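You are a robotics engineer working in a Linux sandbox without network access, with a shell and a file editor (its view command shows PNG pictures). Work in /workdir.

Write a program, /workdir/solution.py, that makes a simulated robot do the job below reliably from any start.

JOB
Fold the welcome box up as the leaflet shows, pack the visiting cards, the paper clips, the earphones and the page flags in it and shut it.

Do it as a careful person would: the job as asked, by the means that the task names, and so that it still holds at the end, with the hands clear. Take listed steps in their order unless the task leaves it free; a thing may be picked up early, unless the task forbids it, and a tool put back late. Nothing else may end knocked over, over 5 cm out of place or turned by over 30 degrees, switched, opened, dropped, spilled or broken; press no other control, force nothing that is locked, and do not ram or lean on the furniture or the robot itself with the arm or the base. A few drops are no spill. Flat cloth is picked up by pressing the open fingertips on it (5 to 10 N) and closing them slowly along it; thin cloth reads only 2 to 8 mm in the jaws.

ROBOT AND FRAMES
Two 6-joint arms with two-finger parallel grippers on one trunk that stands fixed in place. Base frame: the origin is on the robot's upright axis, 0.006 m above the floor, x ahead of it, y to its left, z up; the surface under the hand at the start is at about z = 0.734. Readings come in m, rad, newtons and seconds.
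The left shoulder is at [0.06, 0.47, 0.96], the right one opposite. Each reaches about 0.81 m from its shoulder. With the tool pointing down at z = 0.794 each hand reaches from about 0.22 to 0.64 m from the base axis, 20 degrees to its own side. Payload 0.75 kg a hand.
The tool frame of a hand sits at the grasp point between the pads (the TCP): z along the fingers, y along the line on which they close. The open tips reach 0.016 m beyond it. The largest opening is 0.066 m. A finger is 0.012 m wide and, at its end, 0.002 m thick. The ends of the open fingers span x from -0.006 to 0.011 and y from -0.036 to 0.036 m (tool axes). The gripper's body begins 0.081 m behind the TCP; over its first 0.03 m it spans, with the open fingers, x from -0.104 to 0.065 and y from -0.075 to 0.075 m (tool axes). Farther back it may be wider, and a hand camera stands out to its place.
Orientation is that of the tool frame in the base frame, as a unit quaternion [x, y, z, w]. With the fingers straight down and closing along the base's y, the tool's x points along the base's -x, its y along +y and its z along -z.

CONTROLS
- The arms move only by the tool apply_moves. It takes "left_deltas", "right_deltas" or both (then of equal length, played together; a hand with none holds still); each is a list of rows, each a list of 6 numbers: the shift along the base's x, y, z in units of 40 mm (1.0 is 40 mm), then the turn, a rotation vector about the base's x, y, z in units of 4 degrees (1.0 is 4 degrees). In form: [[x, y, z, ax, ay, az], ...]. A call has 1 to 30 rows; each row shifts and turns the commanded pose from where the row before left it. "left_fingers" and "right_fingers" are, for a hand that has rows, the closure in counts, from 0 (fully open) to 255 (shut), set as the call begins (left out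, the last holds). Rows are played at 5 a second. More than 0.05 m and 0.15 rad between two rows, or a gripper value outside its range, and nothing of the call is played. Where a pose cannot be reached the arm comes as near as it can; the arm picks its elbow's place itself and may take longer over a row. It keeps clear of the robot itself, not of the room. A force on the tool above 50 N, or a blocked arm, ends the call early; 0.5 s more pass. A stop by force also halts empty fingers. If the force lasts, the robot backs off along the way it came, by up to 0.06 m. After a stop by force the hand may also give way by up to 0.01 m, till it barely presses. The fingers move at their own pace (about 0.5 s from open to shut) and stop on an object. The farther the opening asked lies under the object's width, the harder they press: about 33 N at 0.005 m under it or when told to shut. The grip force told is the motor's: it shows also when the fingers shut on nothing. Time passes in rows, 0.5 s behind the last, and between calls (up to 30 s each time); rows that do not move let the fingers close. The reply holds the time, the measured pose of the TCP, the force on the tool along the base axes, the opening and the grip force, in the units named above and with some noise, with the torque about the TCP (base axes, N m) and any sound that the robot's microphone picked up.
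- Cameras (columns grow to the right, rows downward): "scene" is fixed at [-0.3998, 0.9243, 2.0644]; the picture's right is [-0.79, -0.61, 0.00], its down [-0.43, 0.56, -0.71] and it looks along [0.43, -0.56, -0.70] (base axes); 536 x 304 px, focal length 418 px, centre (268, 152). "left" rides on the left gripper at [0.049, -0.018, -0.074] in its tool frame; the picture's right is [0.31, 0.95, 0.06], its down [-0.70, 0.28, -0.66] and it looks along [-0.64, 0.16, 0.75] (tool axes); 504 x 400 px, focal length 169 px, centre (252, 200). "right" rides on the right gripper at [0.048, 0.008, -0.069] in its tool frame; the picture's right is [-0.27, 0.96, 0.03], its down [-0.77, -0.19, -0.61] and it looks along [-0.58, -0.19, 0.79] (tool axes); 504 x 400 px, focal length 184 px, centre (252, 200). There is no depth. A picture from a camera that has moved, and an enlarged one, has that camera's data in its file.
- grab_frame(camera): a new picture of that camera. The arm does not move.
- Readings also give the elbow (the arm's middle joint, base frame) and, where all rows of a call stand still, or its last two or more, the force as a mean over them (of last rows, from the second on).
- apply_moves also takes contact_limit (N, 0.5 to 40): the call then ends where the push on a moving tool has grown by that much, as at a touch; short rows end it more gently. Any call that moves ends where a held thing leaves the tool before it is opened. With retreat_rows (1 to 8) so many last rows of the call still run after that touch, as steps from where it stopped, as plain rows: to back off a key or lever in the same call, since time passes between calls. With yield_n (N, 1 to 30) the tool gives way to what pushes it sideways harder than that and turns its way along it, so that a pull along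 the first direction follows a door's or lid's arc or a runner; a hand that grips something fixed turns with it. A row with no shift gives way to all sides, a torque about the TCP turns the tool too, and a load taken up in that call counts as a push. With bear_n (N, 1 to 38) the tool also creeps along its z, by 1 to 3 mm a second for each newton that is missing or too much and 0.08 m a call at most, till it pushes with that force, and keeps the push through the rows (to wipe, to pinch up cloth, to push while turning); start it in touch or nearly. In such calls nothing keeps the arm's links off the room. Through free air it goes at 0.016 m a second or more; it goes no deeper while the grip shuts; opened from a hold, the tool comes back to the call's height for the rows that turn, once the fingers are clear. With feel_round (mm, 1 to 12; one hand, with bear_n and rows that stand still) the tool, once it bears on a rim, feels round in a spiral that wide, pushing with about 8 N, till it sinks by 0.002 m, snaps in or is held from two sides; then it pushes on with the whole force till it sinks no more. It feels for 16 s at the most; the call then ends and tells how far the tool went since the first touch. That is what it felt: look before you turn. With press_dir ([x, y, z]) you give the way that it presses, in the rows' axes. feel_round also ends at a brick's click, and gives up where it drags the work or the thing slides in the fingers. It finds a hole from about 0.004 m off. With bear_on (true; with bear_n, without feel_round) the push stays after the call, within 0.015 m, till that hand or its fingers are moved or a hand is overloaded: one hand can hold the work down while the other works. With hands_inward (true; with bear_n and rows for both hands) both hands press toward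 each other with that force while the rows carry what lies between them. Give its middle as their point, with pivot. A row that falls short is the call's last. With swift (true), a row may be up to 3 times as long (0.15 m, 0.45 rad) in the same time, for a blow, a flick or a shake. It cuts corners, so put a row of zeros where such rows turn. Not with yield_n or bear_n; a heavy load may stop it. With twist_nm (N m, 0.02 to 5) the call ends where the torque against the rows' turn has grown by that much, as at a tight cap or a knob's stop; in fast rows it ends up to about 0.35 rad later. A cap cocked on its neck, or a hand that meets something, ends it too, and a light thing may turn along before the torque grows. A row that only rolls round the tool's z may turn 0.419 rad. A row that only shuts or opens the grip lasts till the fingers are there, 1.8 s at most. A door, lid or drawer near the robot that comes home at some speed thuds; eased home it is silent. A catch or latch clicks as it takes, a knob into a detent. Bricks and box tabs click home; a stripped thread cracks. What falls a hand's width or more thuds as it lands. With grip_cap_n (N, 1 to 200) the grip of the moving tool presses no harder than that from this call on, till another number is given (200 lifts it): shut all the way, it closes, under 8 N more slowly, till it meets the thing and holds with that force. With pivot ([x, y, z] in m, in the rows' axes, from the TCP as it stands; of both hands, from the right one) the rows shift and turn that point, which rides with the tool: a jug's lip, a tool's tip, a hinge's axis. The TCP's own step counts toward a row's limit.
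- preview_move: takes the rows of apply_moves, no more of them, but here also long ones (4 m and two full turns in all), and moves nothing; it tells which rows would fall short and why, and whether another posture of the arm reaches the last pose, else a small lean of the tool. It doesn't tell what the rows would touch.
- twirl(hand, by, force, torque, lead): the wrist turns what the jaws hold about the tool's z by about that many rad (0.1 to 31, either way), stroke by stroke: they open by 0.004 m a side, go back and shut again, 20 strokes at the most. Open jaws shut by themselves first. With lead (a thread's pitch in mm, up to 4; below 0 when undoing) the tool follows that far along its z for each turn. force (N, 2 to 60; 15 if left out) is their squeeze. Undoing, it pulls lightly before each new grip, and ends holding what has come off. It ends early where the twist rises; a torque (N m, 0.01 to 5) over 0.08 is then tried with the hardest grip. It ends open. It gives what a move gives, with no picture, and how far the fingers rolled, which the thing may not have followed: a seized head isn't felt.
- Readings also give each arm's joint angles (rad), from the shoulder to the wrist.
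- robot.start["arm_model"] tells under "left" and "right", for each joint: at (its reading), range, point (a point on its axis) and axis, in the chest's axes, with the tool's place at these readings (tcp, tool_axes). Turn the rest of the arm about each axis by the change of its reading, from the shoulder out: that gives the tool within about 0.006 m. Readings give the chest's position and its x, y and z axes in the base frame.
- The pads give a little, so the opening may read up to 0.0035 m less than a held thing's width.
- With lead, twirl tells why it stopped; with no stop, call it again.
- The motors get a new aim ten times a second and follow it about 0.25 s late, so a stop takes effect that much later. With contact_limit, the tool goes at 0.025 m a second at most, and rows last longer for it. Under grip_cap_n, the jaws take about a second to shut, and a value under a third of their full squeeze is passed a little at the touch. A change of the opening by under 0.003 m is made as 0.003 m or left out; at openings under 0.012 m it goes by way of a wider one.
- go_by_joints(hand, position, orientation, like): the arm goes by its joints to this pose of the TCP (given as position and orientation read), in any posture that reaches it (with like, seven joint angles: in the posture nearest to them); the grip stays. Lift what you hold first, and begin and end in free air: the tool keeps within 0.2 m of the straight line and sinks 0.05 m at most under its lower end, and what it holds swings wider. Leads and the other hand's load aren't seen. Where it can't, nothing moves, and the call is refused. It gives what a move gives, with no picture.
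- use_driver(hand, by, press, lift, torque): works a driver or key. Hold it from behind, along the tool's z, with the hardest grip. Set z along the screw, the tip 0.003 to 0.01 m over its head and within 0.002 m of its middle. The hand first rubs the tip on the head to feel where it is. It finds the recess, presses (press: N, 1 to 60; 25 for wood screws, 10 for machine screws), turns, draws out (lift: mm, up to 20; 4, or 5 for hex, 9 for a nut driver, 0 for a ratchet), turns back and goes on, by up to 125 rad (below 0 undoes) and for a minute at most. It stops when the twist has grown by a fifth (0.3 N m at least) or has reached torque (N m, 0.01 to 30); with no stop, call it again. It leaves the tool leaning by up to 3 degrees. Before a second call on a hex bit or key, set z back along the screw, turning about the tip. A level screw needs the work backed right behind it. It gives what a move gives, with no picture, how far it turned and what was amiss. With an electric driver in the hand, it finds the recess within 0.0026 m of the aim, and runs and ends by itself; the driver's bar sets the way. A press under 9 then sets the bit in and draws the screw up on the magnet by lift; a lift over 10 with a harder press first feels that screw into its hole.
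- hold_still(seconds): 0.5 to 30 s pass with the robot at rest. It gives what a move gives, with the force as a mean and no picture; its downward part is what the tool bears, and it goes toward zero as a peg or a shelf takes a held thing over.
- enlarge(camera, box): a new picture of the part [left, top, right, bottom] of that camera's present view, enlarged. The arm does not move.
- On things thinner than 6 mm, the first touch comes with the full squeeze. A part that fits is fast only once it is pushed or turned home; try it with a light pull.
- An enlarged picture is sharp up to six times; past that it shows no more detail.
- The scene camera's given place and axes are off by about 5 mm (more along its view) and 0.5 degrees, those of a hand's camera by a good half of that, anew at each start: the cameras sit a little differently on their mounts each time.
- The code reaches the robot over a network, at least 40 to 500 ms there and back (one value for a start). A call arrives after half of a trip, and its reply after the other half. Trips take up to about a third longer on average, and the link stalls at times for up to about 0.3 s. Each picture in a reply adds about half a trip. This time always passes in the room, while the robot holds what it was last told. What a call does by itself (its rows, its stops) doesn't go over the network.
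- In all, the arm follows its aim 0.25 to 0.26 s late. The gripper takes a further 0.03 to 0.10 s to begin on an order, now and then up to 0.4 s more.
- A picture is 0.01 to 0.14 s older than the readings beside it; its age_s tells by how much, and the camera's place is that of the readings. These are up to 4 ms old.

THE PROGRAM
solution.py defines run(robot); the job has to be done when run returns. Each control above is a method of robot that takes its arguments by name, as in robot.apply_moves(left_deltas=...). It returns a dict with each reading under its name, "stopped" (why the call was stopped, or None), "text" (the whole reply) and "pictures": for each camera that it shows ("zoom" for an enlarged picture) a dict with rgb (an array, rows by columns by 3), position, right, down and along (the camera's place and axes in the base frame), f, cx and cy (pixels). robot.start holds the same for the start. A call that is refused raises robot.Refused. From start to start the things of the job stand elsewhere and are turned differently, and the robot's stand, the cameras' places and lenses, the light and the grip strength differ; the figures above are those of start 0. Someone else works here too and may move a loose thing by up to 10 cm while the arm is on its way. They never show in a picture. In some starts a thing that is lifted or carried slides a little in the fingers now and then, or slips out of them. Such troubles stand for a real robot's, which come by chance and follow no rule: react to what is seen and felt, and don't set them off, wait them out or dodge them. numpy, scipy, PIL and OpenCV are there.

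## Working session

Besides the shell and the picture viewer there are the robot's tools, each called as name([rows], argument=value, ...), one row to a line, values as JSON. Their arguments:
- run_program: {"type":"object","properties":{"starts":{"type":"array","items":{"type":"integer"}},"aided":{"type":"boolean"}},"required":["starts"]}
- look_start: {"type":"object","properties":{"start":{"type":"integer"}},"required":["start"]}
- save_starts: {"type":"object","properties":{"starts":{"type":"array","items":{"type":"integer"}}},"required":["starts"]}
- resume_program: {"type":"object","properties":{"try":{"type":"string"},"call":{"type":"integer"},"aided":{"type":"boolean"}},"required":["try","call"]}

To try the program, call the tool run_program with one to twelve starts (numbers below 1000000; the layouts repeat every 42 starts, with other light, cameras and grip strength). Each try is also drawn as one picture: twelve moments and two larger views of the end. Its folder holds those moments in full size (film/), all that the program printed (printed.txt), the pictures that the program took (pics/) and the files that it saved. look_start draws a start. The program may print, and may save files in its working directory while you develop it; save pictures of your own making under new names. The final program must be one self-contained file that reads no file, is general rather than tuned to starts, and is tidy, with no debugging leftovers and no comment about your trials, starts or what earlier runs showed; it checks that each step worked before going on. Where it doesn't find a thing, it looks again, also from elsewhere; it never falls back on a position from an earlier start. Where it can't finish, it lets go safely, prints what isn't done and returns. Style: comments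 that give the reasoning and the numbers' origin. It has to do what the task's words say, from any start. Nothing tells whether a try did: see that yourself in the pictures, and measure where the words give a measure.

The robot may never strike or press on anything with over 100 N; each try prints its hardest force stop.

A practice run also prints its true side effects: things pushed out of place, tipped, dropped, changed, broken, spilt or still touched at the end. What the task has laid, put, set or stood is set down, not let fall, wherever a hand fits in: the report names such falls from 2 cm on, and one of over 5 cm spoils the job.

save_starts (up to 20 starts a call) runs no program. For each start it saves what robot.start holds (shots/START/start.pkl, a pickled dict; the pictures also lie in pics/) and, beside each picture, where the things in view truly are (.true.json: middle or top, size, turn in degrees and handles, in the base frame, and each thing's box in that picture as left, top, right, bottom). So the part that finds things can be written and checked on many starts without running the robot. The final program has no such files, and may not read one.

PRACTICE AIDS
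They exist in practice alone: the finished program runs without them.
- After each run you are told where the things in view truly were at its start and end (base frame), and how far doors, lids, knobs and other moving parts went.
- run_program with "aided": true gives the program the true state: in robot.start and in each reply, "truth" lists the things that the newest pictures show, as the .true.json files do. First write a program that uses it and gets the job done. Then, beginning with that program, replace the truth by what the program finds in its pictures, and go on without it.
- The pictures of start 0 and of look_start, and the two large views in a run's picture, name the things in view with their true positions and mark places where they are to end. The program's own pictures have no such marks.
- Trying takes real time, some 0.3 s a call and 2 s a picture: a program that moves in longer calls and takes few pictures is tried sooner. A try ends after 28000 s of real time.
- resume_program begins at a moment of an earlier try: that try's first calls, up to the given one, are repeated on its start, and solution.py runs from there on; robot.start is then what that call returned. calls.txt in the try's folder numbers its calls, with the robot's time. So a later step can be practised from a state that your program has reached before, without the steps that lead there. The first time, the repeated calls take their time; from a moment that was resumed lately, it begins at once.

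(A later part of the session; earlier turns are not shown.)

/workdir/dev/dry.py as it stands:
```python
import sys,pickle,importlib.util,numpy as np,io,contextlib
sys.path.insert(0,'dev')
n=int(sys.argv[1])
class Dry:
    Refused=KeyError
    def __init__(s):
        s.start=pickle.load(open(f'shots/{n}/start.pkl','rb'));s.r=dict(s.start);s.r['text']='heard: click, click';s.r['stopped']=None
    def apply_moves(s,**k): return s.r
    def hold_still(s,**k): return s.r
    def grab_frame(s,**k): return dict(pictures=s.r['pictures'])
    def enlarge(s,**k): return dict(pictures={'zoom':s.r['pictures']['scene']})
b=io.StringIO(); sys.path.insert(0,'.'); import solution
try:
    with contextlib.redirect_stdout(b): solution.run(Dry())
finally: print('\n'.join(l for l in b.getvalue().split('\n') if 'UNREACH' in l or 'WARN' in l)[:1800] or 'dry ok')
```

run_program(starts=[100,101,102,103,104,105,106,107,108,109])

```text
start 100: the program ran to its end; ended at 1868 s after 869 calls; force stops 0; side effects: none; picture: runs/101_start100/film.png
truly, at the start (base frame, m): welcome box middle [0.366, -0.017, 0.749], turned -2.0 degrees; visiting cards middle [0.567, 0.383, 0.758], turned -18.0 degrees; welcome box inside top [0.366, -0.015, 0.751], turned -2.0 degrees; paper clips middle [0.58, -0.365, 0.757], turned 79.0 degrees; earphones middle [0.421, -0.372, 0.759], turned 132.0 degrees; page flags middle [0.61, 0.256, 0.756], turned 101.0 degrees; welcome box wall top middle [0.361, -0.151, 0.749], turned to -0.0 degrees (shut 90.0, open 0.0); welcome box inner wall middle [0.36, -0.179, 0.749], turned to 0.0 degrees (shut 90.0, open 0.0); welcome box front wall middle [0.362, -0.123, 0.749], turned to -0.0 degrees (shut 90.0, open 0.0); welcome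 box right front ear middle [0.473, -0.129, 0.749], turned to -0.0 degrees (shut 90.0, open 0.0); welcome box back wall middle [0.371, 0.089, 0.749], turned to -0.0 degrees (shut 90.0, open 0.0); welcome box left back ear middle [0.26, 0.093, 0.749], turned to 0.0 degrees (shut 90.0, open 0.0); welcome box lid middle [0.375, 0.19, 0.749], turned to 0.0 degrees (shut 90.0, open 0.0); welcome box left front ear middle [0.251, -0.12, 0.749], turned to -0.0 degrees (shut 90.0, open 0.0); welcome box left lid wing middle [0.274, 0.197, 0.749], turned to 0.0 degrees (shut 90.0, open 0.0); welcome box right side middle [0.477, -0.022, 0.749], turned to 0.0 degrees (shut 90.0, open 0.0)
truly, at the end (base frame, m): welcome box middle [0.402, -0.009, 0.749], turned 1.0 degrees; visiting cards middle [0.38, 0.031, 0.761], turned 1.0 degrees; paper clips middle [0.436, -0.037, 0.76], turned 1.0 degrees; page flags middle [0.449, 0.033, 0.759], turned 91.0 degrees; fuse module middle [0.5, 0.489, 0.766], turned -39.0 degrees; mains module middle [0.598, 0.483, 0.766], turned -121.0 degrees; welcome box wall top middle [0.403, -0.088, 0.798], turned to 89.7 degrees (shut 90.0, open 0.0); welcome box front wall middle [0.403, -0.091, 0.774], turned to 89.4 degrees (shut 90.0, open 0.0); mains module middle [0.609, 0.608, 0.766], turned -119.0 degrees; welcome box lid flap middle [0.403, -0.079, 0.781], turned to 88.0 degrees (shut 90.0, open 0.0); welcome box inner wall middle [0.403, -0.084, 0.774], turned to 89.5 degrees (shut 90.0, open 0.0); welcome box back wall middle [0.401, 0.074, 0.774], turned to 87.3 degrees (shut 90.0, open 0.0); welcome box right back ear middle [0.46, 0.07, 0.774], turned to 89.4 degrees (shut 90.0, open 0.0); welcome box lid middle [0.402, -0.002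, 0.8], turned to 91.4 degrees (shut 90.0, open 0.0)
truly, parts that move: welcome box wall top turns from 90 (shut) to 0 (open) degrees: -0 at the start, -0 to 94.7 on the way, 89.7 at the end; welcome box inner wall turns from 90 (shut) to 0 (open) degrees: 0 at the start, -0.6 to 110.7 on the way, 89.5 at the end; welcome box front wall turns from 90 (shut) to 0 (open) degrees: -0 at the start, -0 to 94.4 on the way, 89.4 at the end; welcome box right front ear turns from 90 (shut) to 0 (open) degrees: -0 at the start, -13.8 to 145.1 on the way, 89.6 at the end; welcome box back wall turns from 90 (shut) to 0 (open) degrees: -0 at the start, -0.3 to 90.6 on the way, 87.3 at the end; welcome box left back ear turns from 90 (shut) to 0 (open) degrees: 0 at the start, 0 to 149.7 on the way, 90 at the end; welcome box lid turns from 90 (shut) to 0 (open) degrees: 0 at the start, -1.2 to 91.4 on the way, 91.4 at the end; welcome box left front ear turns from 90 (shut) to 0 (open) degrees: -0 at the start, -13.1 to 144.9 on the way, 89.6 at the end
The box is folded, packed and shut.

start 101: the program ran to its end; ended at 2014 s after 960 calls; force stops 0; side effects: none; picture: runs/101_start101/film.png
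truly, at the start (base frame, m): welcome box middle [0.405, -0.099, 0.736], turned -7.0 degrees; visiting cards middle [0.421, 0.385, 0.744], turned 160.0 degrees; welcome box inside top [0.405, -0.097, 0.737], turned -7.0 degrees; paper clips middle [0.38, -0.476, 0.744], turned 5.0 degrees; earphones middle [0.605, 0.213, 0.746], turned -177.0 degrees; page flags middle [0.648, -0.395, 0.743], turned -139.0 degrees; welcome box front wall middle [0.391, -0.204, 0.736], turned to -0.0 degrees (shut 90.0, open 0.0); welcome box wall top middle [0.388, -0.232, 0.736], turned to -0.0 degrees (shut 90.0, open 0.0); welcome box inner wall middle [0.384, -0.259, 0.736], turned to 0.0 degrees (shut 90.0, open 0.0); welcome box left lid wing middle [0.332, 0.123, 0.736], turned to 0.0 degrees (shut 90.0, open 0.0); welcome box left front ear middle [0.281, -0.191, 0.736], turned to -0.0 degrees (shut 90.0, open 0.0); welcome box right front ear middle [0.501, -0.22, 0.736], turned to -0.0 degrees (shut 90.0, open 0.0); welcome box left back ear middle [0.308, 0.02, 0.736], turned to 0.0 degrees (shut 90.0, open 0.0); welcome box lid middle [0.431, 0.107, 0.736], turned to 0.0 degrees (shut 90.0, open 0.0); welcome box back wall middle [0.419, 0.006, 0.736], turned to -0.0 degrees (shut 90.0, open 0.0); welcome box left side middle [0.295, -0.085, 0.736], turned to 0.0 degrees (shut 90.0, open 0.0)
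truly, at the end (base frame, m): welcome box middle [0.399, -0.003, 0.736], turned 0.0 degrees; visiting cards middle [0.377, -0.02, 0.747], turned -1.0 degrees; paper clips middle [0.362, 0.043, 0.747], turned -180.0 degrees; earphones middle [0.431, 0.044, 0.749], turned -180.0 degrees; page flags middle [0.449, -0.024, 0.746], turned -90.0 degrees; fuse carrier middle [0.393, 0.477, 0.755], turned -100.0 degrees; fuse block middle [0.393, 0.477, 0.744], turned -100.0 degrees; fuse module middle [0.525, 0.447, 0.752], turned -84.0 degrees; end block middle [0.388, 0.596, 0.75], turned -85.0 degrees; mains module middle [0.627, 0.481, 0.752], turned -80.0 degrees; welcome box wall top middle [0.399, -0.082, 0.785], turned to 89.9 degrees (shut 90.0, open 0.0); welcome box front wall middle [0.399, -0.085, 0.76], turned to 89.4 degrees (shut 90.0, open 0.0); welcome box inner wall middle [0.399, -0.078, 0.761], turned to 89.3 degrees (shut 90.0, open 0.0); welcome box lid flap middle [0.399, -0.073, 0.765], turned to 87.1 degrees (shut 90.0, open 0.0); welcome box back wall middle [0.399, 0.08, 0.76], turned to 87.4 degrees (shut 90.0, open 0.0); mains module middle [0.639, 0.592, 0.752], turned -60.0 degrees
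truly, parts that move: welcome box front wall turns from 90 (shut) to 0 (open) degrees: -0 at the start, -0 to 94.4 on the way, 89.4 at the end; welcome box wall top turns from 90 (shut) to 0 (open) degrees: -0 at the start, -0 to 97.8 on the way, 89.9 at the end; welcome box inner wall turns from 90 (shut) to 0 (open) degrees: 0 at the start, -0.7 to 110.8 on the way, 89.3 at the end; welcome box left lid wing turns from 90 (shut) to 0 (open) degrees: 0 at the start, 0 to 151 on the way, 90.2 at the end; welcome box left front ear turns from 90 (shut) to 0 (open) degrees: -0 at the start, -7.4 to 144.4 on the way, 89.6 at the end; welcome box right front ear turns from 90 (shut) to 0 (open) degrees: -0 at the start, -12.8 to 145.9 on the way, 89.6 at the end; welcome box left back ear turns from 90 (shut) to 0 (open) degrees: 0 at the start, 0 to 147 on the way, 89.6 at the end; welcome box lid turns from 90 (shut) to 0 (open) degrees: 0 at the start, -1.2 to 92.6 on the way, 92.6 at the end
The box is folded, packed and shut.

start 102: the program ran to its end; ended at 2061 s after 908 calls; force stops 0; side effects: none; picture: runs/101_start102/film.png
truly, at the start (base frame, m): welcome box middle [0.464, -0.154, 0.736], turned 11.0 degrees; visiting cards middle [0.482, 0.301, 0.744], turned -65.0 degrees; welcome box inside top [0.464, -0.152, 0.738], turned 11.0 degrees; paper clips middle [0.638, -0.398, 0.745], turned -58.0 degrees; earphones middle [0.314, -0.327, 0.746], turned 71.0 degrees; page flags middle [0.605, 0.203, 0.744], turned 134.0 degrees; welcome box left lid wing middle [0.325, 0.033, 0.736], turned to 0.0 degrees (shut 90.0, open 0.0); welcome box lid middle [0.424, 0.05, 0.736], turned to 0.0 degrees (shut 90.0, open 0.0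); welcome box lid flap middle [0.406, 0.144, 0.736], turned to 0.0 degrees (shut 90.0, open 0.0); welcome box left back ear middle [0.335, -0.071, 0.736], turned to 0.0 degrees (shut 90.0, open 0.0); welcome box back wall middle [0.444, -0.049, 0.736], turned to -0.0 degrees (shut 90.0, open 0.0); welcome box right lid wing middle [0.523, 0.072, 0.736], turned to 0.0 degrees (shut 90.0, open 0.0); welcome box left side middle [0.355, -0.175, 0.736], turned to 0.0 degrees (shut 90.0, open 0.0); welcome box left front ear middle [0.376, -0.28, 0.736], turned to -0.0 degrees (shut 90.0, open 0.0); welcome box front wall middle [0.485, -0.258, 0.736], turned to -0.0 degrees (shut 90.0, open 0.0); welcome box right back ear middle [0.553, -0.028, 0.736], turned to 0.0 degrees (shut 90.0, open 0.0)
truly, at the end (base frame, m): welcome box middle [0.406, -0.006, 0.736], turned 0.0 degrees; visiting cards middle [0.384, 0.033, 0.747], turned 179.0 degrees; paper clips middle [0.372, -0.035, 0.748], turned 0.0 degrees; page flags middle [0.451, 0.03, 0.747], turned 89.0 degrees; fuse carrier middle [0.436, 0.411, 0.756], turned -154.0 degrees; fuse block middle [0.436, 0.411, 0.745], turned -154.0 degrees; fuse module middle [0.519, 0.451, 0.753], turned -83.0 degrees; welcome box wall top middle [0.406, -0.085, 0.786], turned to 89.7 degrees (shut 90.0, open 0.0); mains module middle [0.679, 0.467, 0.753], turned -160.0 degrees; welcome box front wall middle [0.406, -0.088, 0.761], turned to 89.4 degrees (shut 90.0, open 0.0); welcome box inner wall middle [0.406, -0.081, 0.761], turned to 89.5 degrees (shut 90.0, open 0.0); welcome box back wall middle [0.407, 0.076, 0.761], turned to 88.2 degrees (shut 90.0, open 0.0); welcome box right back ear middle [0.466, 0.072, 0.761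], turned to 89.5 degrees (shut 90.0, open 0.0); welcome box lid middle [0.406, 0.0, 0.783], turned to 93.3 degrees (shut 90.0, open 0.0)
truly, parts that move: welcome box left lid wing turns from 90 (shut) to 0 (open) degrees: 0 at the start, 0 to 153.9 on the way, 92 at the end; welcome box lid turns from 90 (shut) to 0 (open) degrees: 0 at the start, -1.3 to 93.3 on the way, 93.3 at the end; welcome box lid flap turns from 90 (shut) to 0 (open) degrees: 0 at the start, 0 to 119.4 on the way, 86.6 at the end; welcome box left back ear turns from 90 (shut) to 0 (open) degrees: 0 at the start, 0 to 147.7 on the way, 89.9 at the end; welcome box back wall turns from 90 (shut) to 0 (open) degrees: -0 at the start, -0.6 to 90.6 on the way, 88.2 at the end; welcome box right lid wing turns from 90 (shut) to 0 (open) degrees: 0 at the start, 0 to 156.5 on the way, 93.6 at the end; welcome box left side turns from 90 (shut) to 0 (open) degrees: 0 at the start, 0 to 132.7 on the way, 89.4 at the end; welcome box left front ear turns from 90 (shut) to 0 (open) degrees: -0 at the start, -16.9 to 105 on the way, 89.6 at the end
The box is folded, packed and shut.

start 103: the program ran to its end; ended at 2122 s after 968 calls; force stops 0; side effects: none; picture: runs/101_start103/film.png
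truly, at the start (base frame, m): welcome box middle [0.408, -0.098, 0.745], turned 0.0 degrees; visiting cards middle [0.356, 0.389, 0.753], turned 127.0 degrees; welcome box inside top [0.408, -0.096, 0.746], turned 0.0 degrees; paper clips middle [0.615, 0.197, 0.753], turned 124.0 degrees; earphones middle [0.484, -0.493, 0.754], turned 171.0 degrees; page flags middle [0.516, -0.289, 0.753], turned 170.0 degrees; welcome box inner wall middle [0.407, -0.26, 0.745], turned to 0.0 degrees (shut 90.0, open 0.0); welcome box wall top middle [0.407, -0.232, 0.745], turned to -0.0 degrees (shut 90.0, open 0.0); welcome box front wall middle [0.408, -0.204, 0.745], turned to -0.0 degrees (shut 90.0, open 0.0); welcome box right front ear middle [0.519, -0.206, 0.745], turned to -0.0 degrees (shut 90.0, open 0.0); welcome box left front ear middle [0.297, -0.205, 0.745], turned to -0.0 degrees (shut 90.0, open 0.0); welcome box left lid wing middle [0.308, 0.113, 0.745], turned to 0.0 degrees (shut 90.0, open 0.0); welcome box left back ear middle [0.298, 0.008, 0.745], turned to 0.0 degrees (shut 90.0, open 0.0); welcome box lid middle [0.409, 0.109, 0.745], turned to 0.0 degrees (shut 90.0, open 0.0); welcome box right side middle [0.519, -0.099, 0.745], turned to 0.0 degrees (shut 90.0, open 0.0); welcome box left side middle [0.297, -0.098, 0.745], turned to 0.0 degrees (shut 90.0, open 0.0)
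truly, at the end (base frame, m): welcome box middle [0.408, -0.007, 0.745], turned 0.0 degrees; visiting cards middle [0.43, 0.032, 0.756], turned 1.0 degrees; welcome box inside top [0.408, -0.005, 0.746], turned 0.0 degrees; paper clips middle [0.371, -0.037, 0.756], turned 179.0 degrees; earphones middle [0.439, -0.033, 0.757], turned 0.0 degrees; page flags middle [0.357, 0.032, 0.756], turned 90.0 degrees; fuse module middle [0.448, 0.519, 0.761], turned -59.0 degrees; fuse carrier middle [0.351, 0.537, 0.764], turned -133.0 degrees; fuse block middle [0.351, 0.537, 0.753], turned -133.0 degrees; mains module middle [0.544, 0.503, 0.761], turned -132.0 degrees; welcome box wall top middle [0.408, -0.086, 0.794], turned to 89.7 degrees (shut 90.0, open 0.0); welcome box front wall middle [0.408, -0.089, 0.769], turned to 89.4 degrees (shut 90.0, open 0.0); welcome box inner wall middle [0.408, -0.082, 0.77], turned to 89.5 degrees (shut 90.0, open 0.0); welcome box back wall middle [0.409, 0.076, 0.769], turned to 87.6 degrees (shut 90.0, open 0.0); welcome box left back ear middle [0.35, 0.071, 0.769], turned to 89.5 degrees (shut 90.0, open 0.0); welcome box right back ear middle [0.467, 0.071, 0.769], turned to 89.7 degrees (shut 90.0, open 0.0)
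truly, parts that move: welcome box inner wall turns from 90 (shut) to 0 (open) degrees: 0 at the start, 0 to 111 on the way, 89.5 at the end; welcome box wall top turns from 90 (shut) to 0 (open) degrees: -0 at the start, -0 to 94.8 on the way, 89.7 at the end; welcome box front wall turns from 90 (shut) to 0 (open) degrees: -0 at the start, -0 to 92.9 on the way, 89.4 at the end; welcome box right front ear turns from 90 (shut) to 0 (open) degrees: -0 at the start, -20.3 to 145.2 on the way, 89.6 at the end; welcome box left front ear turns from 90 (shut) to 0 (open) degrees: -0 at the start, -12.6 to 145.3 on the way, 89.6 at the end; welcome box left lid wing turns from 90 (shut) to 0 (open) degrees: 0 at the start, 0 to 151.9 on the way, 90.8 at the end; welcome box left back ear turns from 90 (shut) to 0 (open) degrees: 0 at the start, 0 to 146.5 on the way, 89.5 at the end; welcome box lid turns from 90 (shut) to 0 (open) degrees: 0 at the start, -1.2 to 94.6 on the way, 94.6 at the end
The box is folded, packed and shut.

start 104: the program ran to its end; ended at 2298 s after 964 calls; force stops 0; side effects: none; picture: runs/101_start104/film.png
truly, at the start (base frame, m): welcome box middle [0.354, -0.075, 0.741], turned -11.0 degrees; visiting cards middle [0.513, 0.268, 0.749], turned -110.0 degrees; welcome box inside top [0.355, -0.073, 0.742], turned -11.0 degrees; paper clips middle [0.365, 0.335, 0.749], turned -1.0 degrees; earphones middle [0.465, -0.436, 0.751], turned 20.0 degrees; page flags middle [0.346, -0.347, 0.748], turned -44.0 degrees; welcome box lid middle [0.395, 0.129, 0.741], turned to 0.0 degrees (shut 90.0, open 0.0); welcome box back wall middle [0.375, 0.03, 0.741], turned to -0.0 degrees (shut 90.0, open 0.0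); welcome box right lid wing middle [0.494, 0.112, 0.741], turned to 0.0 degrees (shut 90.0, open 0.0); welcome box lid flap middle [0.413, 0.223, 0.741], turned to -0.0 degrees (shut 90.0, open 0.0); welcome box left lid wing middle [0.296, 0.151, 0.741], turned to 0.0 degrees (shut 90.0, open 0.0); welcome box wall top middle [0.328, -0.206, 0.741], turned to -0.0 degrees (shut 90.0, open 0.0); welcome box front wall middle [0.333, -0.179, 0.741], turned to -0.0 degrees (shut 90.0, open 0.0); welcome box inner wall middle [0.323, -0.233, 0.741], turned to -0.0 degrees (shut 90.0, open 0.0); welcome box right front ear middle [0.442, -0.202, 0.741], turned to -0.0 degrees (shut 90.0, open 0.0); welcome box right back ear middle [0.484, 0.008, 0.741], turned to 0.0 degrees (shut 90.0, open 0.0)
truly, at the end (base frame, m): welcome box middle [0.404, -0.006, 0.741], turned 0.0 degrees; visiting cards middle [0.428, 0.032, 0.752], turned -180.0 degrees; welcome box inside top [0.404, -0.005, 0.742], turned 0.0 degrees; paper clips middle [0.371, -0.038, 0.752], turned 0.0 degrees; earphones middle [0.437, -0.033, 0.754], turned -180.0 degrees; page flags middle [0.358, 0.032, 0.751], turned 90.0 degrees; fuse block middle [0.37, 0.472, 0.749], turned -112.0 degrees; fuse module middle [0.467, 0.564, 0.757], turned -105.0 degrees; end block middle [0.339, 0.591, 0.754], turned -74.0 degrees; mains module middle [0.589, 0.509, 0.757], turned -60.0 degrees; welcome box wall top middle [0.405, -0.085, 0.79], turned to 90.1 degrees (shut 90.0, open 0.0); welcome box front wall middle [0.405, -0.088, 0.766], turned to 89.4 degrees (shut 90.0, open 0.0); welcome box inner wall middle [0.405, -0.081, 0.766], turned to 89.1 degrees (shut 90.0, open 0.0); welcome box lid flap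 middle [0.405, -0.077, 0.772], turned to 87.6 degrees (shut 90.0, open 0.0); welcome box back wall middle [0.403, 0.076, 0.766], turned to 87.4 degrees (shut 90.0, open 0.0); welcome box left back ear middle [0.344, 0.072, 0.766], turned to 89.4 degrees (shut 90.0, open 0.0)
truly, parts that move: welcome box lid turns from 90 (shut) to 0 (open) degrees: 0 at the start, -1.1 to 91.9 on the way, 91.9 at the end; welcome box back wall turns from 90 (shut) to 0 (open) degrees: -0 at the start, -0.5 to 90.5 on the way, 87.4 at the end; welcome box right lid wing turns from 90 (shut) to 0 (open) degrees: 0 at the start, 0 to 153.4 on the way, 91.7 at the end; welcome box lid flap turns from 90 (shut) to 0 (open) degrees: -0 at the start, -0 to 121.2 on the way, 87.6 at the end; welcome box left lid wing turns from 90 (shut) to 0 (open) degrees: 0 at the start, 0 to 148.7 on the way, 88.8 at the end; welcome box wall top turns from 90 (shut) to 0 (open) degrees: -0 at the start, -0 to 99 on the way, 90.1 at the end; welcome box front wall turns from 90 (shut) to 0 (open) degrees: -0 at the start, -0 to 94.8 on the way, 89.4 at the end; welcome box inner wall turns from 90 (shut) to 0 (open) degrees: -0 at the start, -0.9 to 110.8 on the way, 89.1 at the end
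The box is folded, packed and shut.

start 105: the program ran to its end; ended at 2146 s after 878 calls; force stops 0; side effects: none; picture: runs/101_start105/film.png
truly, at the start (base frame, m): welcome box middle [0.427, 0.015, 0.741], turned -1.0 degrees; visiting cards middle [0.346, 0.394, 0.75], turned 153.0 degrees; welcome box inside top [0.427, 0.017, 0.742], turned -1.0 degrees; paper clips middle [0.646, -0.402, 0.749], turned -53.0 degrees; earphones middle [0.481, -0.337, 0.751], turned 26.0 degrees; page flags middle [0.578, 0.418, 0.748], turned 142.0 degrees; welcome box left lid wing middle [0.329, 0.227, 0.741], turned to 0.0 degrees (shut 90.0, open 0.0); welcome box lid middle [0.43, 0.223, 0.741], turned to 0.0 degrees (shut 90.0, open 0.0); welcome box left back ear middle [0.318, 0.123, 0.741], turned to 0.0 degrees (shut 90.0, open 0.0); welcome box back wall middle [0.429, 0.122, 0.741], turned to -0.0 degrees (shut 90.0, open 0.0); welcome box left front ear middle [0.315, -0.09, 0.741], turned to -0.0 degrees (shut 90.0, open 0.0); welcome box lid flap middle [0.432, 0.319, 0.741], turned to 0.0 degrees (shut 90.0, open 0.0); welcome box wall top middle [0.425, -0.119, 0.741], turned to -0.0 degrees (shut 90.0, open 0.0); welcome box inner wall middle [0.425, -0.146, 0.741], turned to 0.0 degrees (shut 90.0, open 0.0); welcome box front wall middle [0.426, -0.091, 0.741], turned to -0.0 degrees (shut 90.0, open 0.0); welcome box right lid wing middle [0.531, 0.224, 0.741], turned to 0.0 degrees (shut 90.0, open 0.0)
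truly, at the end (base frame, m): welcome box middle [0.41, 0.0, 0.741], turned 1.0 degrees; visiting cards middle [0.433, 0.038, 0.753], turned 180.0 degrees; welcome box inside top [0.41, 0.002, 0.742], turned 1.0 degrees; earphones middle [0.378, -0.026, 0.754], turned 1.0 degrees; page flags middle [0.358, 0.04, 0.751], turned -89.0 degrees; fuse carrier middle [0.379, 0.486, 0.76], turned -79.0 degrees; fuse block middle [0.379, 0.486, 0.749], turned -79.0 degrees; fuse module middle [0.475, 0.579, 0.757], turned -99.0 degrees; mains module middle [0.595, 0.534, 0.757], turned -132.0 degrees; welcome box wall top middle [0.412, -0.078, 0.79], turned to 88.2 degrees (shut 90.0, open 0.0); mains module middle [0.537, 0.667, 0.757], turned -102.0 degrees; welcome box front wall middle [0.412, -0.081, 0.765], turned to 89.4 degrees (shut 90.0, open 0.0); welcome box back wall middle [0.408, 0.082, 0.765], turned to 90.0 degrees (shut 90.0, open 0.0); welcome box left back ear middle [0.349, 0.077, 0.766], turned to 89.6 degrees (shut 90.0, open 0.0); welcome box inner wall middle [0.412, -0.074, 0.766], turned to 90.9 degrees (shut 90.0, open 0.0); welcome box lid middle [0.41, 0.005, 0.788], turned to 91.6 degrees (shut 90.0, open 0.0)
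truly, parts that move: welcome box left lid wing turns from 90 (shut) to 0 (open) degrees: 0 at the start, 0 to 153.3 on the way, 91.1 at the end; welcome box lid turns from 90 (shut) to 0 (open) degrees: 0 at the start, -1 to 91.6 on the way, 91.6 at the end; welcome box left back ear turns from 90 (shut) to 0 (open) degrees: 0 at the start, 0 to 145.1 on the way, 89.6 at the end; welcome box back wall turns from 90 (shut) to 0 (open) degrees: -0 at the start, -0.3 to 90.5 on the way, 90 at the end; welcome box left front ear turns from 90 (shut) to 0 (open) degrees: -0 at the start, -10.5 to 145.1 on the way, 89.6 at the end; welcome box lid flap turns from 90 (shut) to 0 (open) degrees: 0 at the start, 0 to 118.6 on the way, 88.6 at the end; welcome box wall top turns from 90 (shut) to 0 (open) degrees: -0 at the start, -0 to 93.8 on the way, 88.2 at the end; welcome box inner wall turns from 90 (shut) to 0 (open) degrees: 0 at the start, 0 to 111 on the way, 90.9 at the end
The box is folded, packed and shut.

start 106: the program ran to its end; ended at 1989 s after 884 calls; force stops 0; side effects: none; picture: runs/101_start106/film.png
truly, at the start (base frame, m): welcome box middle [0.432, 0.004, 0.746], turned -12.0 degrees; visiting cards middle [0.409, -0.302, 0.754], turned 120.0 degrees; welcome box inside top [0.432, 0.006, 0.747], turned -12.0 degrees; paper clips middle [0.41, 0.373, 0.755], turned 4.0 degrees; earphones middle [0.712, -0.364, 0.756], turned 122.0 degrees; page flags middle [0.604, 0.355, 0.753], turned 161.0 degrees; welcome box left lid wing middle [0.376, 0.231, 0.746], turned to 0.0 degrees (shut 90.0, open 0.0); welcome box left back ear middle [0.344, 0.13, 0.746], turned to 0.0 degrees (shut 90.0, open 0.0); welcome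 box lid middle [0.474, 0.207, 0.746], turned to 0.0 degrees (shut 90.0, open 0.0); welcome box back wall middle [0.453, 0.108, 0.746], turned to -0.0 degrees (shut 90.0, open 0.0); welcome box lid flap middle [0.493, 0.302, 0.746], turned to 0.0 degrees (shut 90.0, open 0.0); welcome box left side middle [0.323, 0.027, 0.746], turned to 0.0 degrees (shut 90.0, open 0.0); welcome box right lid wing middle [0.573, 0.19, 0.746], turned to 0.0 degrees (shut 90.0, open 0.0); welcome box left front ear middle [0.301, -0.078, 0.746], turned to -0.0 degrees (shut 90.0, open 0.0); welcome box wall top middle [0.404, -0.127, 0.746], turned to -0.0 degrees (shut 90.0, open 0.0); welcome box inner wall middle [0.399, -0.154, 0.746], turned to 0.0 degrees (shut 90.0, open 0.0)
truly, at the end (base frame, m): welcome box middle [0.408, -0.007, 0.746], turned 0.0 degrees; visiting cards middle [0.434, -0.029, 0.757], turned 0.0 degrees; welcome box inside top [0.408, -0.006, 0.747], turned 0.0 degrees; paper clips middle [0.371, 0.039, 0.758], turned 179.0 degrees; earphones middle [0.443, 0.037, 0.759], turned 178.0 degrees; page flags middle [0.362, -0.031, 0.756], turned -91.0 degrees; mains module middle [0.578, 0.573, 0.762], turned -68.0 degrees; welcome box wall top middle [0.408, -0.086, 0.795], turned to 88.0 degrees (shut 90.0, open 0.0); welcome box front wall middle [0.408, -0.089, 0.77], turned to 89.4 degrees (shut 90.0, open 0.0); welcome box inner wall middle [0.408, -0.082, 0.771], turned to 91.2 degrees (shut 90.0, open 0.0); welcome box back wall middle [0.409, 0.074, 0.77], turned to 90.2 degrees (shut 90.0, open 0.0); welcome box left back ear middle [0.349, 0.071, 0.771], turned to 89.7 degrees (shut 90.0, open 0.0); welcome box lid middle [0.408, -0.002, 0.792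], turned to 91.8 degrees (shut 90.0, open 0.0)
truly, parts that move: welcome box left lid wing turns from 90 (shut) to 0 (open) degrees: 0 at the start, 0 to 150.6 on the way, 90 at the end; welcome box left back ear turns from 90 (shut) to 0 (open) degrees: 0 at the start, 0 to 146.6 on the way, 89.7 at the end; welcome box lid turns from 90 (shut) to 0 (open) degrees: 0 at the start, -1.1 to 91.8 on the way, 91.8 at the end; welcome box back wall turns from 90 (shut) to 0 (open) degrees: -0 at the start, -0.1 to 90.5 on the way, 90.2 at the end; welcome box lid flap turns from 90 (shut) to 0 (open) degrees: 0 at the start, 0 to 119.7 on the way, 88.5 at the end; welcome box left side turns from 90 (shut) to 0 (open) degrees: 0 at the start, 0 to 131.8 on the way, 89.3 at the end; welcome box right lid wing turns from 90 (shut) to 0 (open) degrees: 0 at the start, 0 to 155.2 on the way, 92.8 at the end; welcome box left front ear turns from 90 (shut) to 0 (open) degrees: -0 at the start, -9.8 to 142.9 on the way, 89.6 at the end
The box is folded, packed and shut.

start 107: the program ran to its end; ended at 2252 s after 891 calls; force stops 0; side effects: none; picture: runs/101_start107/film.png
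truly, at the start (base frame, m): welcome box middle [0.406, -0.042, 0.748], turned 2.0 degrees; visiting cards middle [0.443, 0.326, 0.756], turned 168.0 degrees; welcome box inside top [0.406, -0.04, 0.749], turned 2.0 degrees; paper clips middle [0.439, -0.349, 0.756], turned 5.0 degrees; earphones middle [0.422, 0.426, 0.757], turned -121.0 degrees; page flags middle [0.597, -0.361, 0.756], turned 162.0 degrees; welcome box left back ear middle [0.291, 0.059, 0.748], turned to 0.0 degrees (shut 90.0, open 0.0); welcome box left lid wing middle [0.297, 0.164, 0.748], turned to 0.0 degrees (shut 90.0, open 0.0); welcome box left front ear middle [0.299, -0.154, 0.748], turned to -0.0 degrees (shut 90.0, open 0.0); welcome box back wall middle [0.402, 0.064, 0.748], turned to -0.0 degrees (shut 90.0, open 0.0); welcome box left side middle [0.295, -0.046, 0.748], turned to 0.0 degrees (shut 90.0, open 0.0); welcome box lid middle [0.398, 0.165, 0.748], turned to 0.0 degrees (shut 90.0, open 0.0); welcome box wall top middle [0.411, -0.176, 0.748], turned to -0.0 degrees (shut 90.0, open 0.0); welcome box front wall middle [0.41, -0.148, 0.748], turned to -0.0 degrees (shut 90.0, open 0.0); welcome box inner wall middle [0.412, -0.204, 0.748], turned to 0.0 degrees (shut 90.0, open 0.0); welcome box lid flap middle [0.395, 0.261, 0.748], turned to 0.0 degrees (shut 90.0, open 0.0)
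truly, at the end (base frame, m): welcome box middle [0.405, -0.01, 0.748], turned 0.0 degrees; visiting cards middle [0.428, 0.03, 0.759], turned 0.0 degrees; welcome box inside top [0.405, -0.009, 0.749], turned 0.0 degrees; paper clips middle [0.436, -0.041, 0.759], turned 180.0 degrees; earphones middle [0.368, -0.04, 0.76], turned 0.0 degrees; page flags middle [0.361, 0.028, 0.759], turned 90.0 degrees; fuse block middle [0.349, 0.533, 0.756], turned -140.0 degrees; mains module middle [0.501, 0.552, 0.764], turned -94.0 degrees; fuse module middle [0.409, 0.613, 0.764], turned -77.0 degrees; end block middle [0.285, 0.648, 0.762], turned -65.0 degrees; welcome box wall top middle [0.405, -0.089, 0.797], turned to 90.1 degrees (shut 90.0, open 0.0); welcome box front wall middle [0.405, -0.092, 0.773], turned to 89.4 degrees (shut 90.0, open 0.0); mains module middle [0.55, 0.66, 0.764], turned -107.0 degrees; welcome box inner wall middle [0.405, -0.085, 0.773], turned to 89.1 degrees (shut 90.0, open 0.0); welcome box back wall middle [0.404, 0.072, 0.773], turned to 87.5 degrees (shut 90.0, open 0.0); welcome box left back ear middle [0.345, 0.068, 0.773], turned to 89.4 degrees (shut 90.0, open 0.0)
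truly, parts that move: welcome box left back ear turns from 90 (shut) to 0 (open) degrees: 0 at the start, 0 to 146.1 on the way, 89.4 at the end; welcome box left lid wing turns from 90 (shut) to 0 (open) degrees: 0 at the start, 0 to 148.2 on the way, 88.5 at the end; welcome box left front ear turns from 90 (shut) to 0 (open) degrees: -0 at the start, -18 to 145.4 on the way, 89.6 at the end; welcome box back wall turns from 90 (shut) to 0 (open) degrees: -0 at the start, -0.4 to 90.5 on the way, 87.5 at the end; welcome box left side turns from 90 (shut) to 0 (open) degrees: 0 at the start, 0 to 130.4 on the way, 89.6 at the end; welcome box lid turns from 90 (shut) to 0 (open) degrees: 0 at the start, -0.9 to 94.3 on the way, 94.3 at the end; welcome box wall top turns from 90 (shut) to 0 (open) degrees: -0 at the start, -0 to 99 on the way, 90.1 at the end; welcome box front wall turns from 90 (shut) to 0 (open) degrees: -0 at the start, -0 to 94.4 on the way, 89.4 at the end
The box is folded, packed and shut.

start 108: the program ran to its end; ended at 964 s after 481 calls; force stops 0; side effects: none; picture: runs/101_start108/film.png
truly, at the start (base frame, m): welcome box middle [0.34, -0.078, 0.732], turned -4.0 degrees; visiting cards middle [0.569, 0.331, 0.741], turned -62.0 degrees; welcome box inside top [0.341, -0.076, 0.733], turned -4.0 degrees; paper clips middle [0.362, -0.44, 0.739], turned -129.0 degrees; earphones middle [0.649, 0.151, 0.741], turned 5.0 degrees; page flags middle [0.475, -0.369, 0.74], turned -25.0 degrees; welcome box right front ear middle [0.444, -0.193, 0.732], turned to -0.0 degrees (shut 90.0, open 0.0); welcome box inner wall middle [0.33, -0.239, 0.732], turned to 0.0 degrees (shut 90.0, open 0.0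); welcome box wall top middle [0.332, -0.212, 0.732], turned to -0.0 degrees (shut 90.0, open 0.0); welcome box front wall middle [0.333, -0.184, 0.732], turned to -0.0 degrees (shut 90.0, open 0.0); welcome box back wall middle [0.347, 0.028, 0.732], turned to -0.0 degrees (shut 90.0, open 0.0); welcome box lid middle [0.354, 0.129, 0.732], turned to 0.0 degrees (shut 90.0, open 0.0); welcome box left back ear middle [0.237, 0.035, 0.732], turned to 0.0 degrees (shut 90.0, open 0.0); welcome box right back ear middle [0.458, 0.02, 0.732], turned to 0.0 degrees (shut 90.0, open 0.0); welcome box left lid wing middle [0.254, 0.138, 0.732], turned to 0.0 degrees (shut 90.0, open 0.0); welcome box right lid wing middle [0.455, 0.125, 0.732], turned to 0.0 degrees (shut 90.0, open 0.0)
truly, at the end (base frame, m): welcome box middle [0.412, 0.043, 0.732], turned 14.0 degrees; visiting cards middle [0.569, 0.331, 0.741], turned -62.0 degrees; welcome box inside top [0.411, 0.045, 0.733], turned 14.0 degrees; paper clips middle [0.362, -0.44, 0.739], turned -129.0 degrees; earphones middle [0.649, 0.151, 0.741], turned 5.0 degrees; page flags middle [0.475, -0.369, 0.74], turned -25.0 degrees; fuse module middle [0.44, 0.46, 0.748], turned -116.0 degrees; welcome box lid flap middle [0.336, 0.337, 0.732], turned to 0.0 degrees (shut 90.0, open 0.0); fuse block middle [0.309, 0.493, 0.74], turned -140.0 degrees; welcome box right lid wing middle [0.457, 0.272, 0.732], turned to 0.0 degrees (shut 90.0, open 0.0); welcome box lid middle [0.36, 0.244, 0.732], turned to -0.4 degrees (shut 90.0, open 0.0); mains module middle [0.599, 0.454, 0.748], turned -93.0 degrees; welcome box left lid wing middle [0.261, 0.222, 0.732], turned to 0.0 degrees (shut 90.0, open 0.0); mains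 module middle [0.585, 0.563, 0.748], turned -115.0 degrees; welcome box right back ear middle [0.455, 0.137, 0.762], turned to 86.6 degrees (shut 90.0, open 0.0); welcome box back wall middle [0.385, 0.146, 0.732], turned to 0.3 degrees (shut 90.0, open 0.0)
truly, parts that move: welcome box right front ear turns from 90 (shut) to 0 (open) degrees: -0 at the start, -4.1 to 144.5 on the way, 86 at the end; welcome box inner wall turns from 90 (shut) to 0 (open) degrees: 0 at the start, 0 to 60.1 on the way, 32.8 at the end; welcome box wall top turns from 90 (shut) to 0 (open) degrees: -0 at the start, -0 to 99 on the way, 57.3 at the end; welcome box front wall turns from 90 (shut) to 0 (open) degrees: -0 at the start, -0 to 94.3 on the way, 54.5 at the end; welcome box back wall turns from 90 (shut) to 0 (open) degrees: -0 at the start, -0 to 0.4 on the way, 0.3 at the end; welcome box lid turns from 90 (shut) to 0 (open) degrees: 0 at the start, -0.5 to 0 on the way, -0.4 at the end; welcome box left back ear turns from 90 (shut) to 0 (open) degrees: 0 at the start, 0 to 147.3 on the way, 88 at the end; welcome box right back ear turns from 90 (shut) to 0 (open) degrees: 0 at the start, 0 to 145.1 on the way, 86.6 at the end
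Trouble: the inner wall has jammed
Trouble: the inner wall has jammed
Trouble: the right arm cannot reach that far
Not done: lock its tabs; fold the back wall up; fold the lid's wings and flap; stand the lid up; pack the four things; shut the lid

start 109: the program ran to its end; ended at 2851 s after 1120 calls; force stops 0; side effects: none; picture: runs/101_start109/film.png
truly, at the start (base frame, m): welcome box middle [0.465, -0.059, 0.739], turned 35.0 degrees; visiting cards middle [0.531, 0.304, 0.747], turned 20.0 degrees; welcome box inside top [0.464, -0.058, 0.74], turned 35.0 degrees; paper clips middle [0.367, 0.353, 0.747], turned -39.0 degrees; earphones middle [0.561, -0.297, 0.748], turned -80.0 degrees; page flags middle [0.362, -0.306, 0.746], turned 72.0 degrees; welcome box right lid wing middle [0.427, 0.171, 0.739], turned to 0.0 degrees (shut 90.0, open 0.0); welcome box left side middle [0.374, -0.123, 0.739], turned to 0.0 degrees (shut 90.0, open 0.0); welcome box lid flap middle [0.291, 0.19, 0.739], turned to 0.0 degrees (shut 90.0, open 0.0); welcome box lid middle [0.347, 0.111, 0.739], turned to 0.0 degrees (shut 90.0, open 0.0); welcome box left back ear middle [0.314, -0.036, 0.739], turned to 0.0 degrees (shut 90.0, open 0.0); welcome box left front ear middle [0.436, -0.211, 0.739], turned to -0.0 degrees (shut 90.0, open 0.0); welcome box right back ear middle [0.496, 0.091, 0.739], turned to 0.0 degrees (shut 90.0, open 0.0); welcome box back wall middle [0.404, 0.028, 0.739], turned to -0.0 degrees (shut 90.0, open 0.0); welcome box left lid wing middle [0.262, 0.056, 0.739], turned to 0.0 degrees (shut 90.0, open 0.0); welcome box front wall middle [0.526, -0.146, 0.739], turned to -0.0 degrees (shut 90.0, open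 0.0)
truly, at the end (base frame, m): welcome box middle [0.402, -0.004, 0.739], turned 1.0 degrees; visiting cards middle [0.425, 0.036, 0.75], turned -179.0 degrees; welcome box inside top [0.402, -0.002, 0.74], turned 1.0 degrees; paper clips middle [0.369, -0.032, 0.75], turned 179.0 degrees; earphones middle [0.438, -0.03, 0.751], turned 2.0 degrees; page flags middle [0.357, 0.035, 0.749], turned -89.0 degrees; fuse block middle [0.307, 0.477, 0.747], turned -83.0 degrees; fuse module middle [0.382, 0.589, 0.755], turned -52.0 degrees; mains module middle [0.557, 0.544, 0.755], turned -65.0 degrees; end block middle [0.282, 0.621, 0.751], turned -130.0 degrees; welcome box wall top middle [0.404, -0.083, 0.788], turned to 88.2 degrees (shut 90.0, open 0.0); welcome box front wall middle [0.404, -0.086, 0.764], turned to 89.4 degrees (shut 90.0, open 0.0); welcome box inner wall middle [0.404, -0.079, 0.764], turned to 90.9 degrees (shut 90.0, open 0.0); welcome box back wall middle [0.401, 0.077, 0.764], turned to 89.8 degrees (shut 90.0, open 0.0); welcome box left back ear middle [0.342, 0.073, 0.764], turned to 89.6 degrees (shut 90.0, open 0.0); welcome box right back ear middle [0.46, 0.075, 0.764], turned to 89.6 degrees (shut 90.0, open 0.0)
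truly, parts that move: welcome box right lid wing turns from 90 (shut) to 0 (open) degrees: 0 at the start, 0 to 152 on the way, 90.8 at the end; welcome box left side turns from 90 (shut) to 0 (open) degrees: 0 at the start, 0 to 132.7 on the way, 89.4 at the end; welcome box lid flap turns from 90 (shut) to 0 (open) degrees: 0 at the start, 0 to 121.3 on the way, 88 at the end; welcome box lid turns from 90 (shut) to 0 (open) degrees: 0 at the start, -1.2 to 92.1 on the way, 92.1 at the end; welcome box left back ear turns from 90 (shut) to 0 (open) degrees: 0 at the start, 0 to 145.6 on the way, 89.6 at the end; welcome box left front ear turns from 90 (shut) to 0 (open) degrees: -0 at the start, -11.2 to 142.7 on the way, 89.6 at the end; welcome box right back ear turns from 90 (shut) to 0 (open) degrees: 0 at the start, 0 to 146.5 on the way, 89.6 at the end; welcome box back wall turns from 90 (shut) to 0 (open) degrees: -0 at the start, -1.3 to 90.5 on the way, 89.8 at the end
The box is folded, packed and shut.
```

View /workdir/runs/101_start108/film.png

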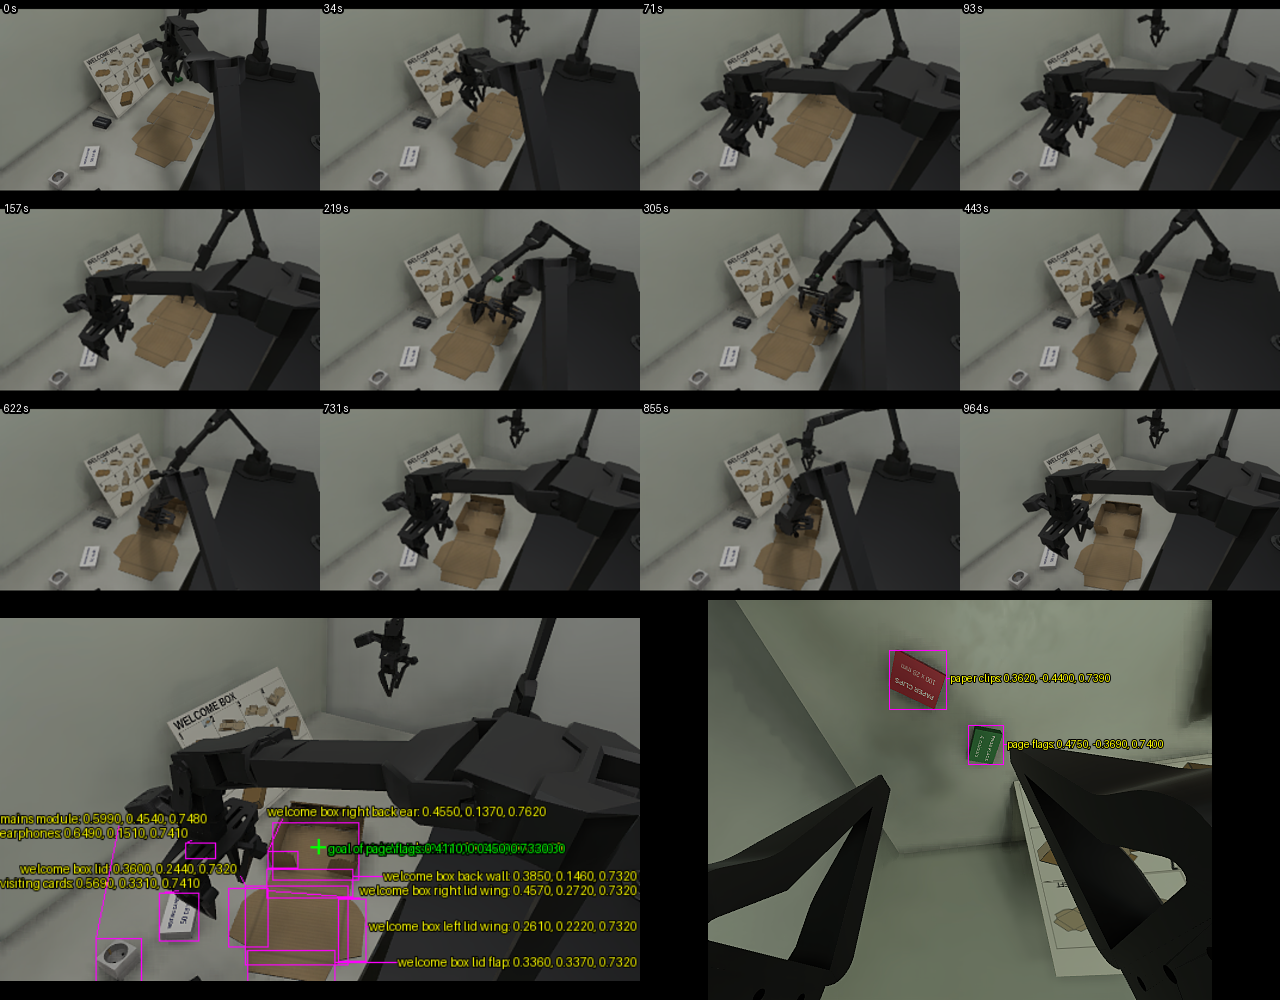

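```bash
cd /workdir; cat mk.sh; cat dev/e_wall.py; ls dev; cut -c1-150 runs/101_start108/calls.txt | sed -n 325,420p
```

```text
# usage: mk.sh start  |  mk.sh start run call [start run call ...]   builds solution.py from src + harness + dev/e1.py
python3 - "$@" <<'P'
import sys,pickle,glob
a=sys.argv[1:]
st=[(pickle.load(open('runs/%s_start%s/state.pkl'%(r,n),'rb'))[0][int(c)],int(c)) for n,r,c in zip(a[::3],a[1::3],a[2::3])]
open('solution.py','w').write(''.join(open(f).read() for f in sorted(glob.glob('src/*.py')))+'STATE=%r\n'%st+open('dev/harness.py').read()+open('dev/e1.py').read())
P
python3 dev/dry.py $(($1 % 42)) 2>&1 | tail -n 14 | cut -c1-200
def experiment(job):
    for step in (job.look, job.make_room, job.drag, job.fold_sides, job.fold_ears, job.raise_front_wall, job.lock_front_wall):
        if not job.attempt(step): break
    say(job,'end')
astdiff.py
calfit.py
calmodel.py
calq.py
col.py
dry.py
e1.py
e2.py
e_cal.py
e_do.py
e_fr.py
e_shut.py
e_wall.py
env.py
fr.py
geom.py
harness.py
lay.py
layouts.pkl
lib0.py
lib1.py
pk.py
steps.py
stiff.py
stock.py
stub.py
sub.py
t1.py
t10.py
t11.py
t12.py
t13.py
t14.py
t15.py
t16.py
t17.py
t18.py
t19.py
t2.py
t20.py
t21.py
t22.py
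t23.py
t24.py
t25.py
t26.py
t27.py
t28.py
t29.py
t3.py
t30.py
t31.py
t32.py
t33.py
t34.py
t35.py
t36.py
t4.py
t5.py
t6.py
t7.py
t8.py
t9.py
util.py
325 736.0 s apply_moves
326 736.2 s grab_frame
327 738.3 s apply_moves
328 738.5 s grab_frame
329 741.7 s apply_moves
330 744.4 s apply_moves
331 744.6 s grab_frame
332 746.6 s apply_moves
333 746.8 s grab_frame
334 754.0 s apply_moves
335 755.2 s apply_moves
336 756.7 s apply_moves
337 758.2 s apply_moves
338 760.1 s apply_moves
339 761.2 s apply_moves
340 762.9 s apply_moves
341 763.8 s apply_moves
342 765.2 s apply_moves
343 766.7 s apply_moves
344 768.6 s apply_moves
345 770.5 s apply_moves
346 770.8 s grab_frame
347 772.8 s apply_moves
348 773.0 s grab_frame
349 776.9 s apply_moves
350 778.1 s apply_moves
351 780.4 s apply_moves
352 781.5 s apply_moves
353 782.6 s apply_moves
354 784.4 s apply_moves
355 786.7 s apply_moves
356 787.8 s apply_moves
357 789.0 s apply_moves
358 789.9 s apply_moves
359 790.8 s apply_moves
360 791.7 s apply_moves
361 793.2 s apply_moves
362 794.1 s apply_moves
363 795.2 s apply_moves
364 796.1 s apply_moves
365 797.1 s apply_moves
366 798.6 s apply_moves
367 800.0 s apply_moves
368 801.3 s apply_moves
369 802.6 s apply_moves
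370 803.7 s apply_moves
371 804.9 s apply_moves
372 805.8 s apply_moves
373 806.9 s apply_moves
374 807.8 s apply_moves
375 808.7 s apply_moves
376 809.9 s apply_moves
377 811.4 s apply_moves
378 812.7 s apply_moves
379 813.6 s apply_moves
380 814.5 s apply_moves
381 818.1 s apply_moves
382 819.6 s apply_moves
383 821.1 s apply_moves
384 822.0 s apply_moves
385 824.5 s apply_moves
386 829.7 s apply_moves
387 831.2 s apply_moves
388 834.7 s apply_moves
389 834.9 s grab_frame
390 837.0 s apply_moves
391 837.2 s grab_frame
392 840.2 s apply_moves
393 842.9 s apply_moves
394 843.1 s grab_frame
395 845.2 s apply_moves
396 845.4 s grab_frame
397 852.4 s apply_moves
398 853.5 s apply_moves
399 855.0 s apply_moves
400 856.9 s apply_moves
401 858.0 s apply_moves
402 859.5 s apply_moves
403 860.4 s apply_moves
404 861.3 s apply_moves
405 862.7 s apply_moves
406 864.5 s apply_moves
407 866.4 s apply_moves
408 866.6 s grab_frame
409 868.6 s apply_moves
410 868.8 s grab_frame
411 872.8 s apply_moves
412 873.9 s apply_moves
413 876.2 s apply_moves
414 877.3 s apply_moves
415 878.5 s apply_moves
416 880.3 s apply_moves
417 882.6 s apply_moves
418 883.7 s apply_moves
419 884.6 s apply_moves
420 885.5 s apply_moves
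```

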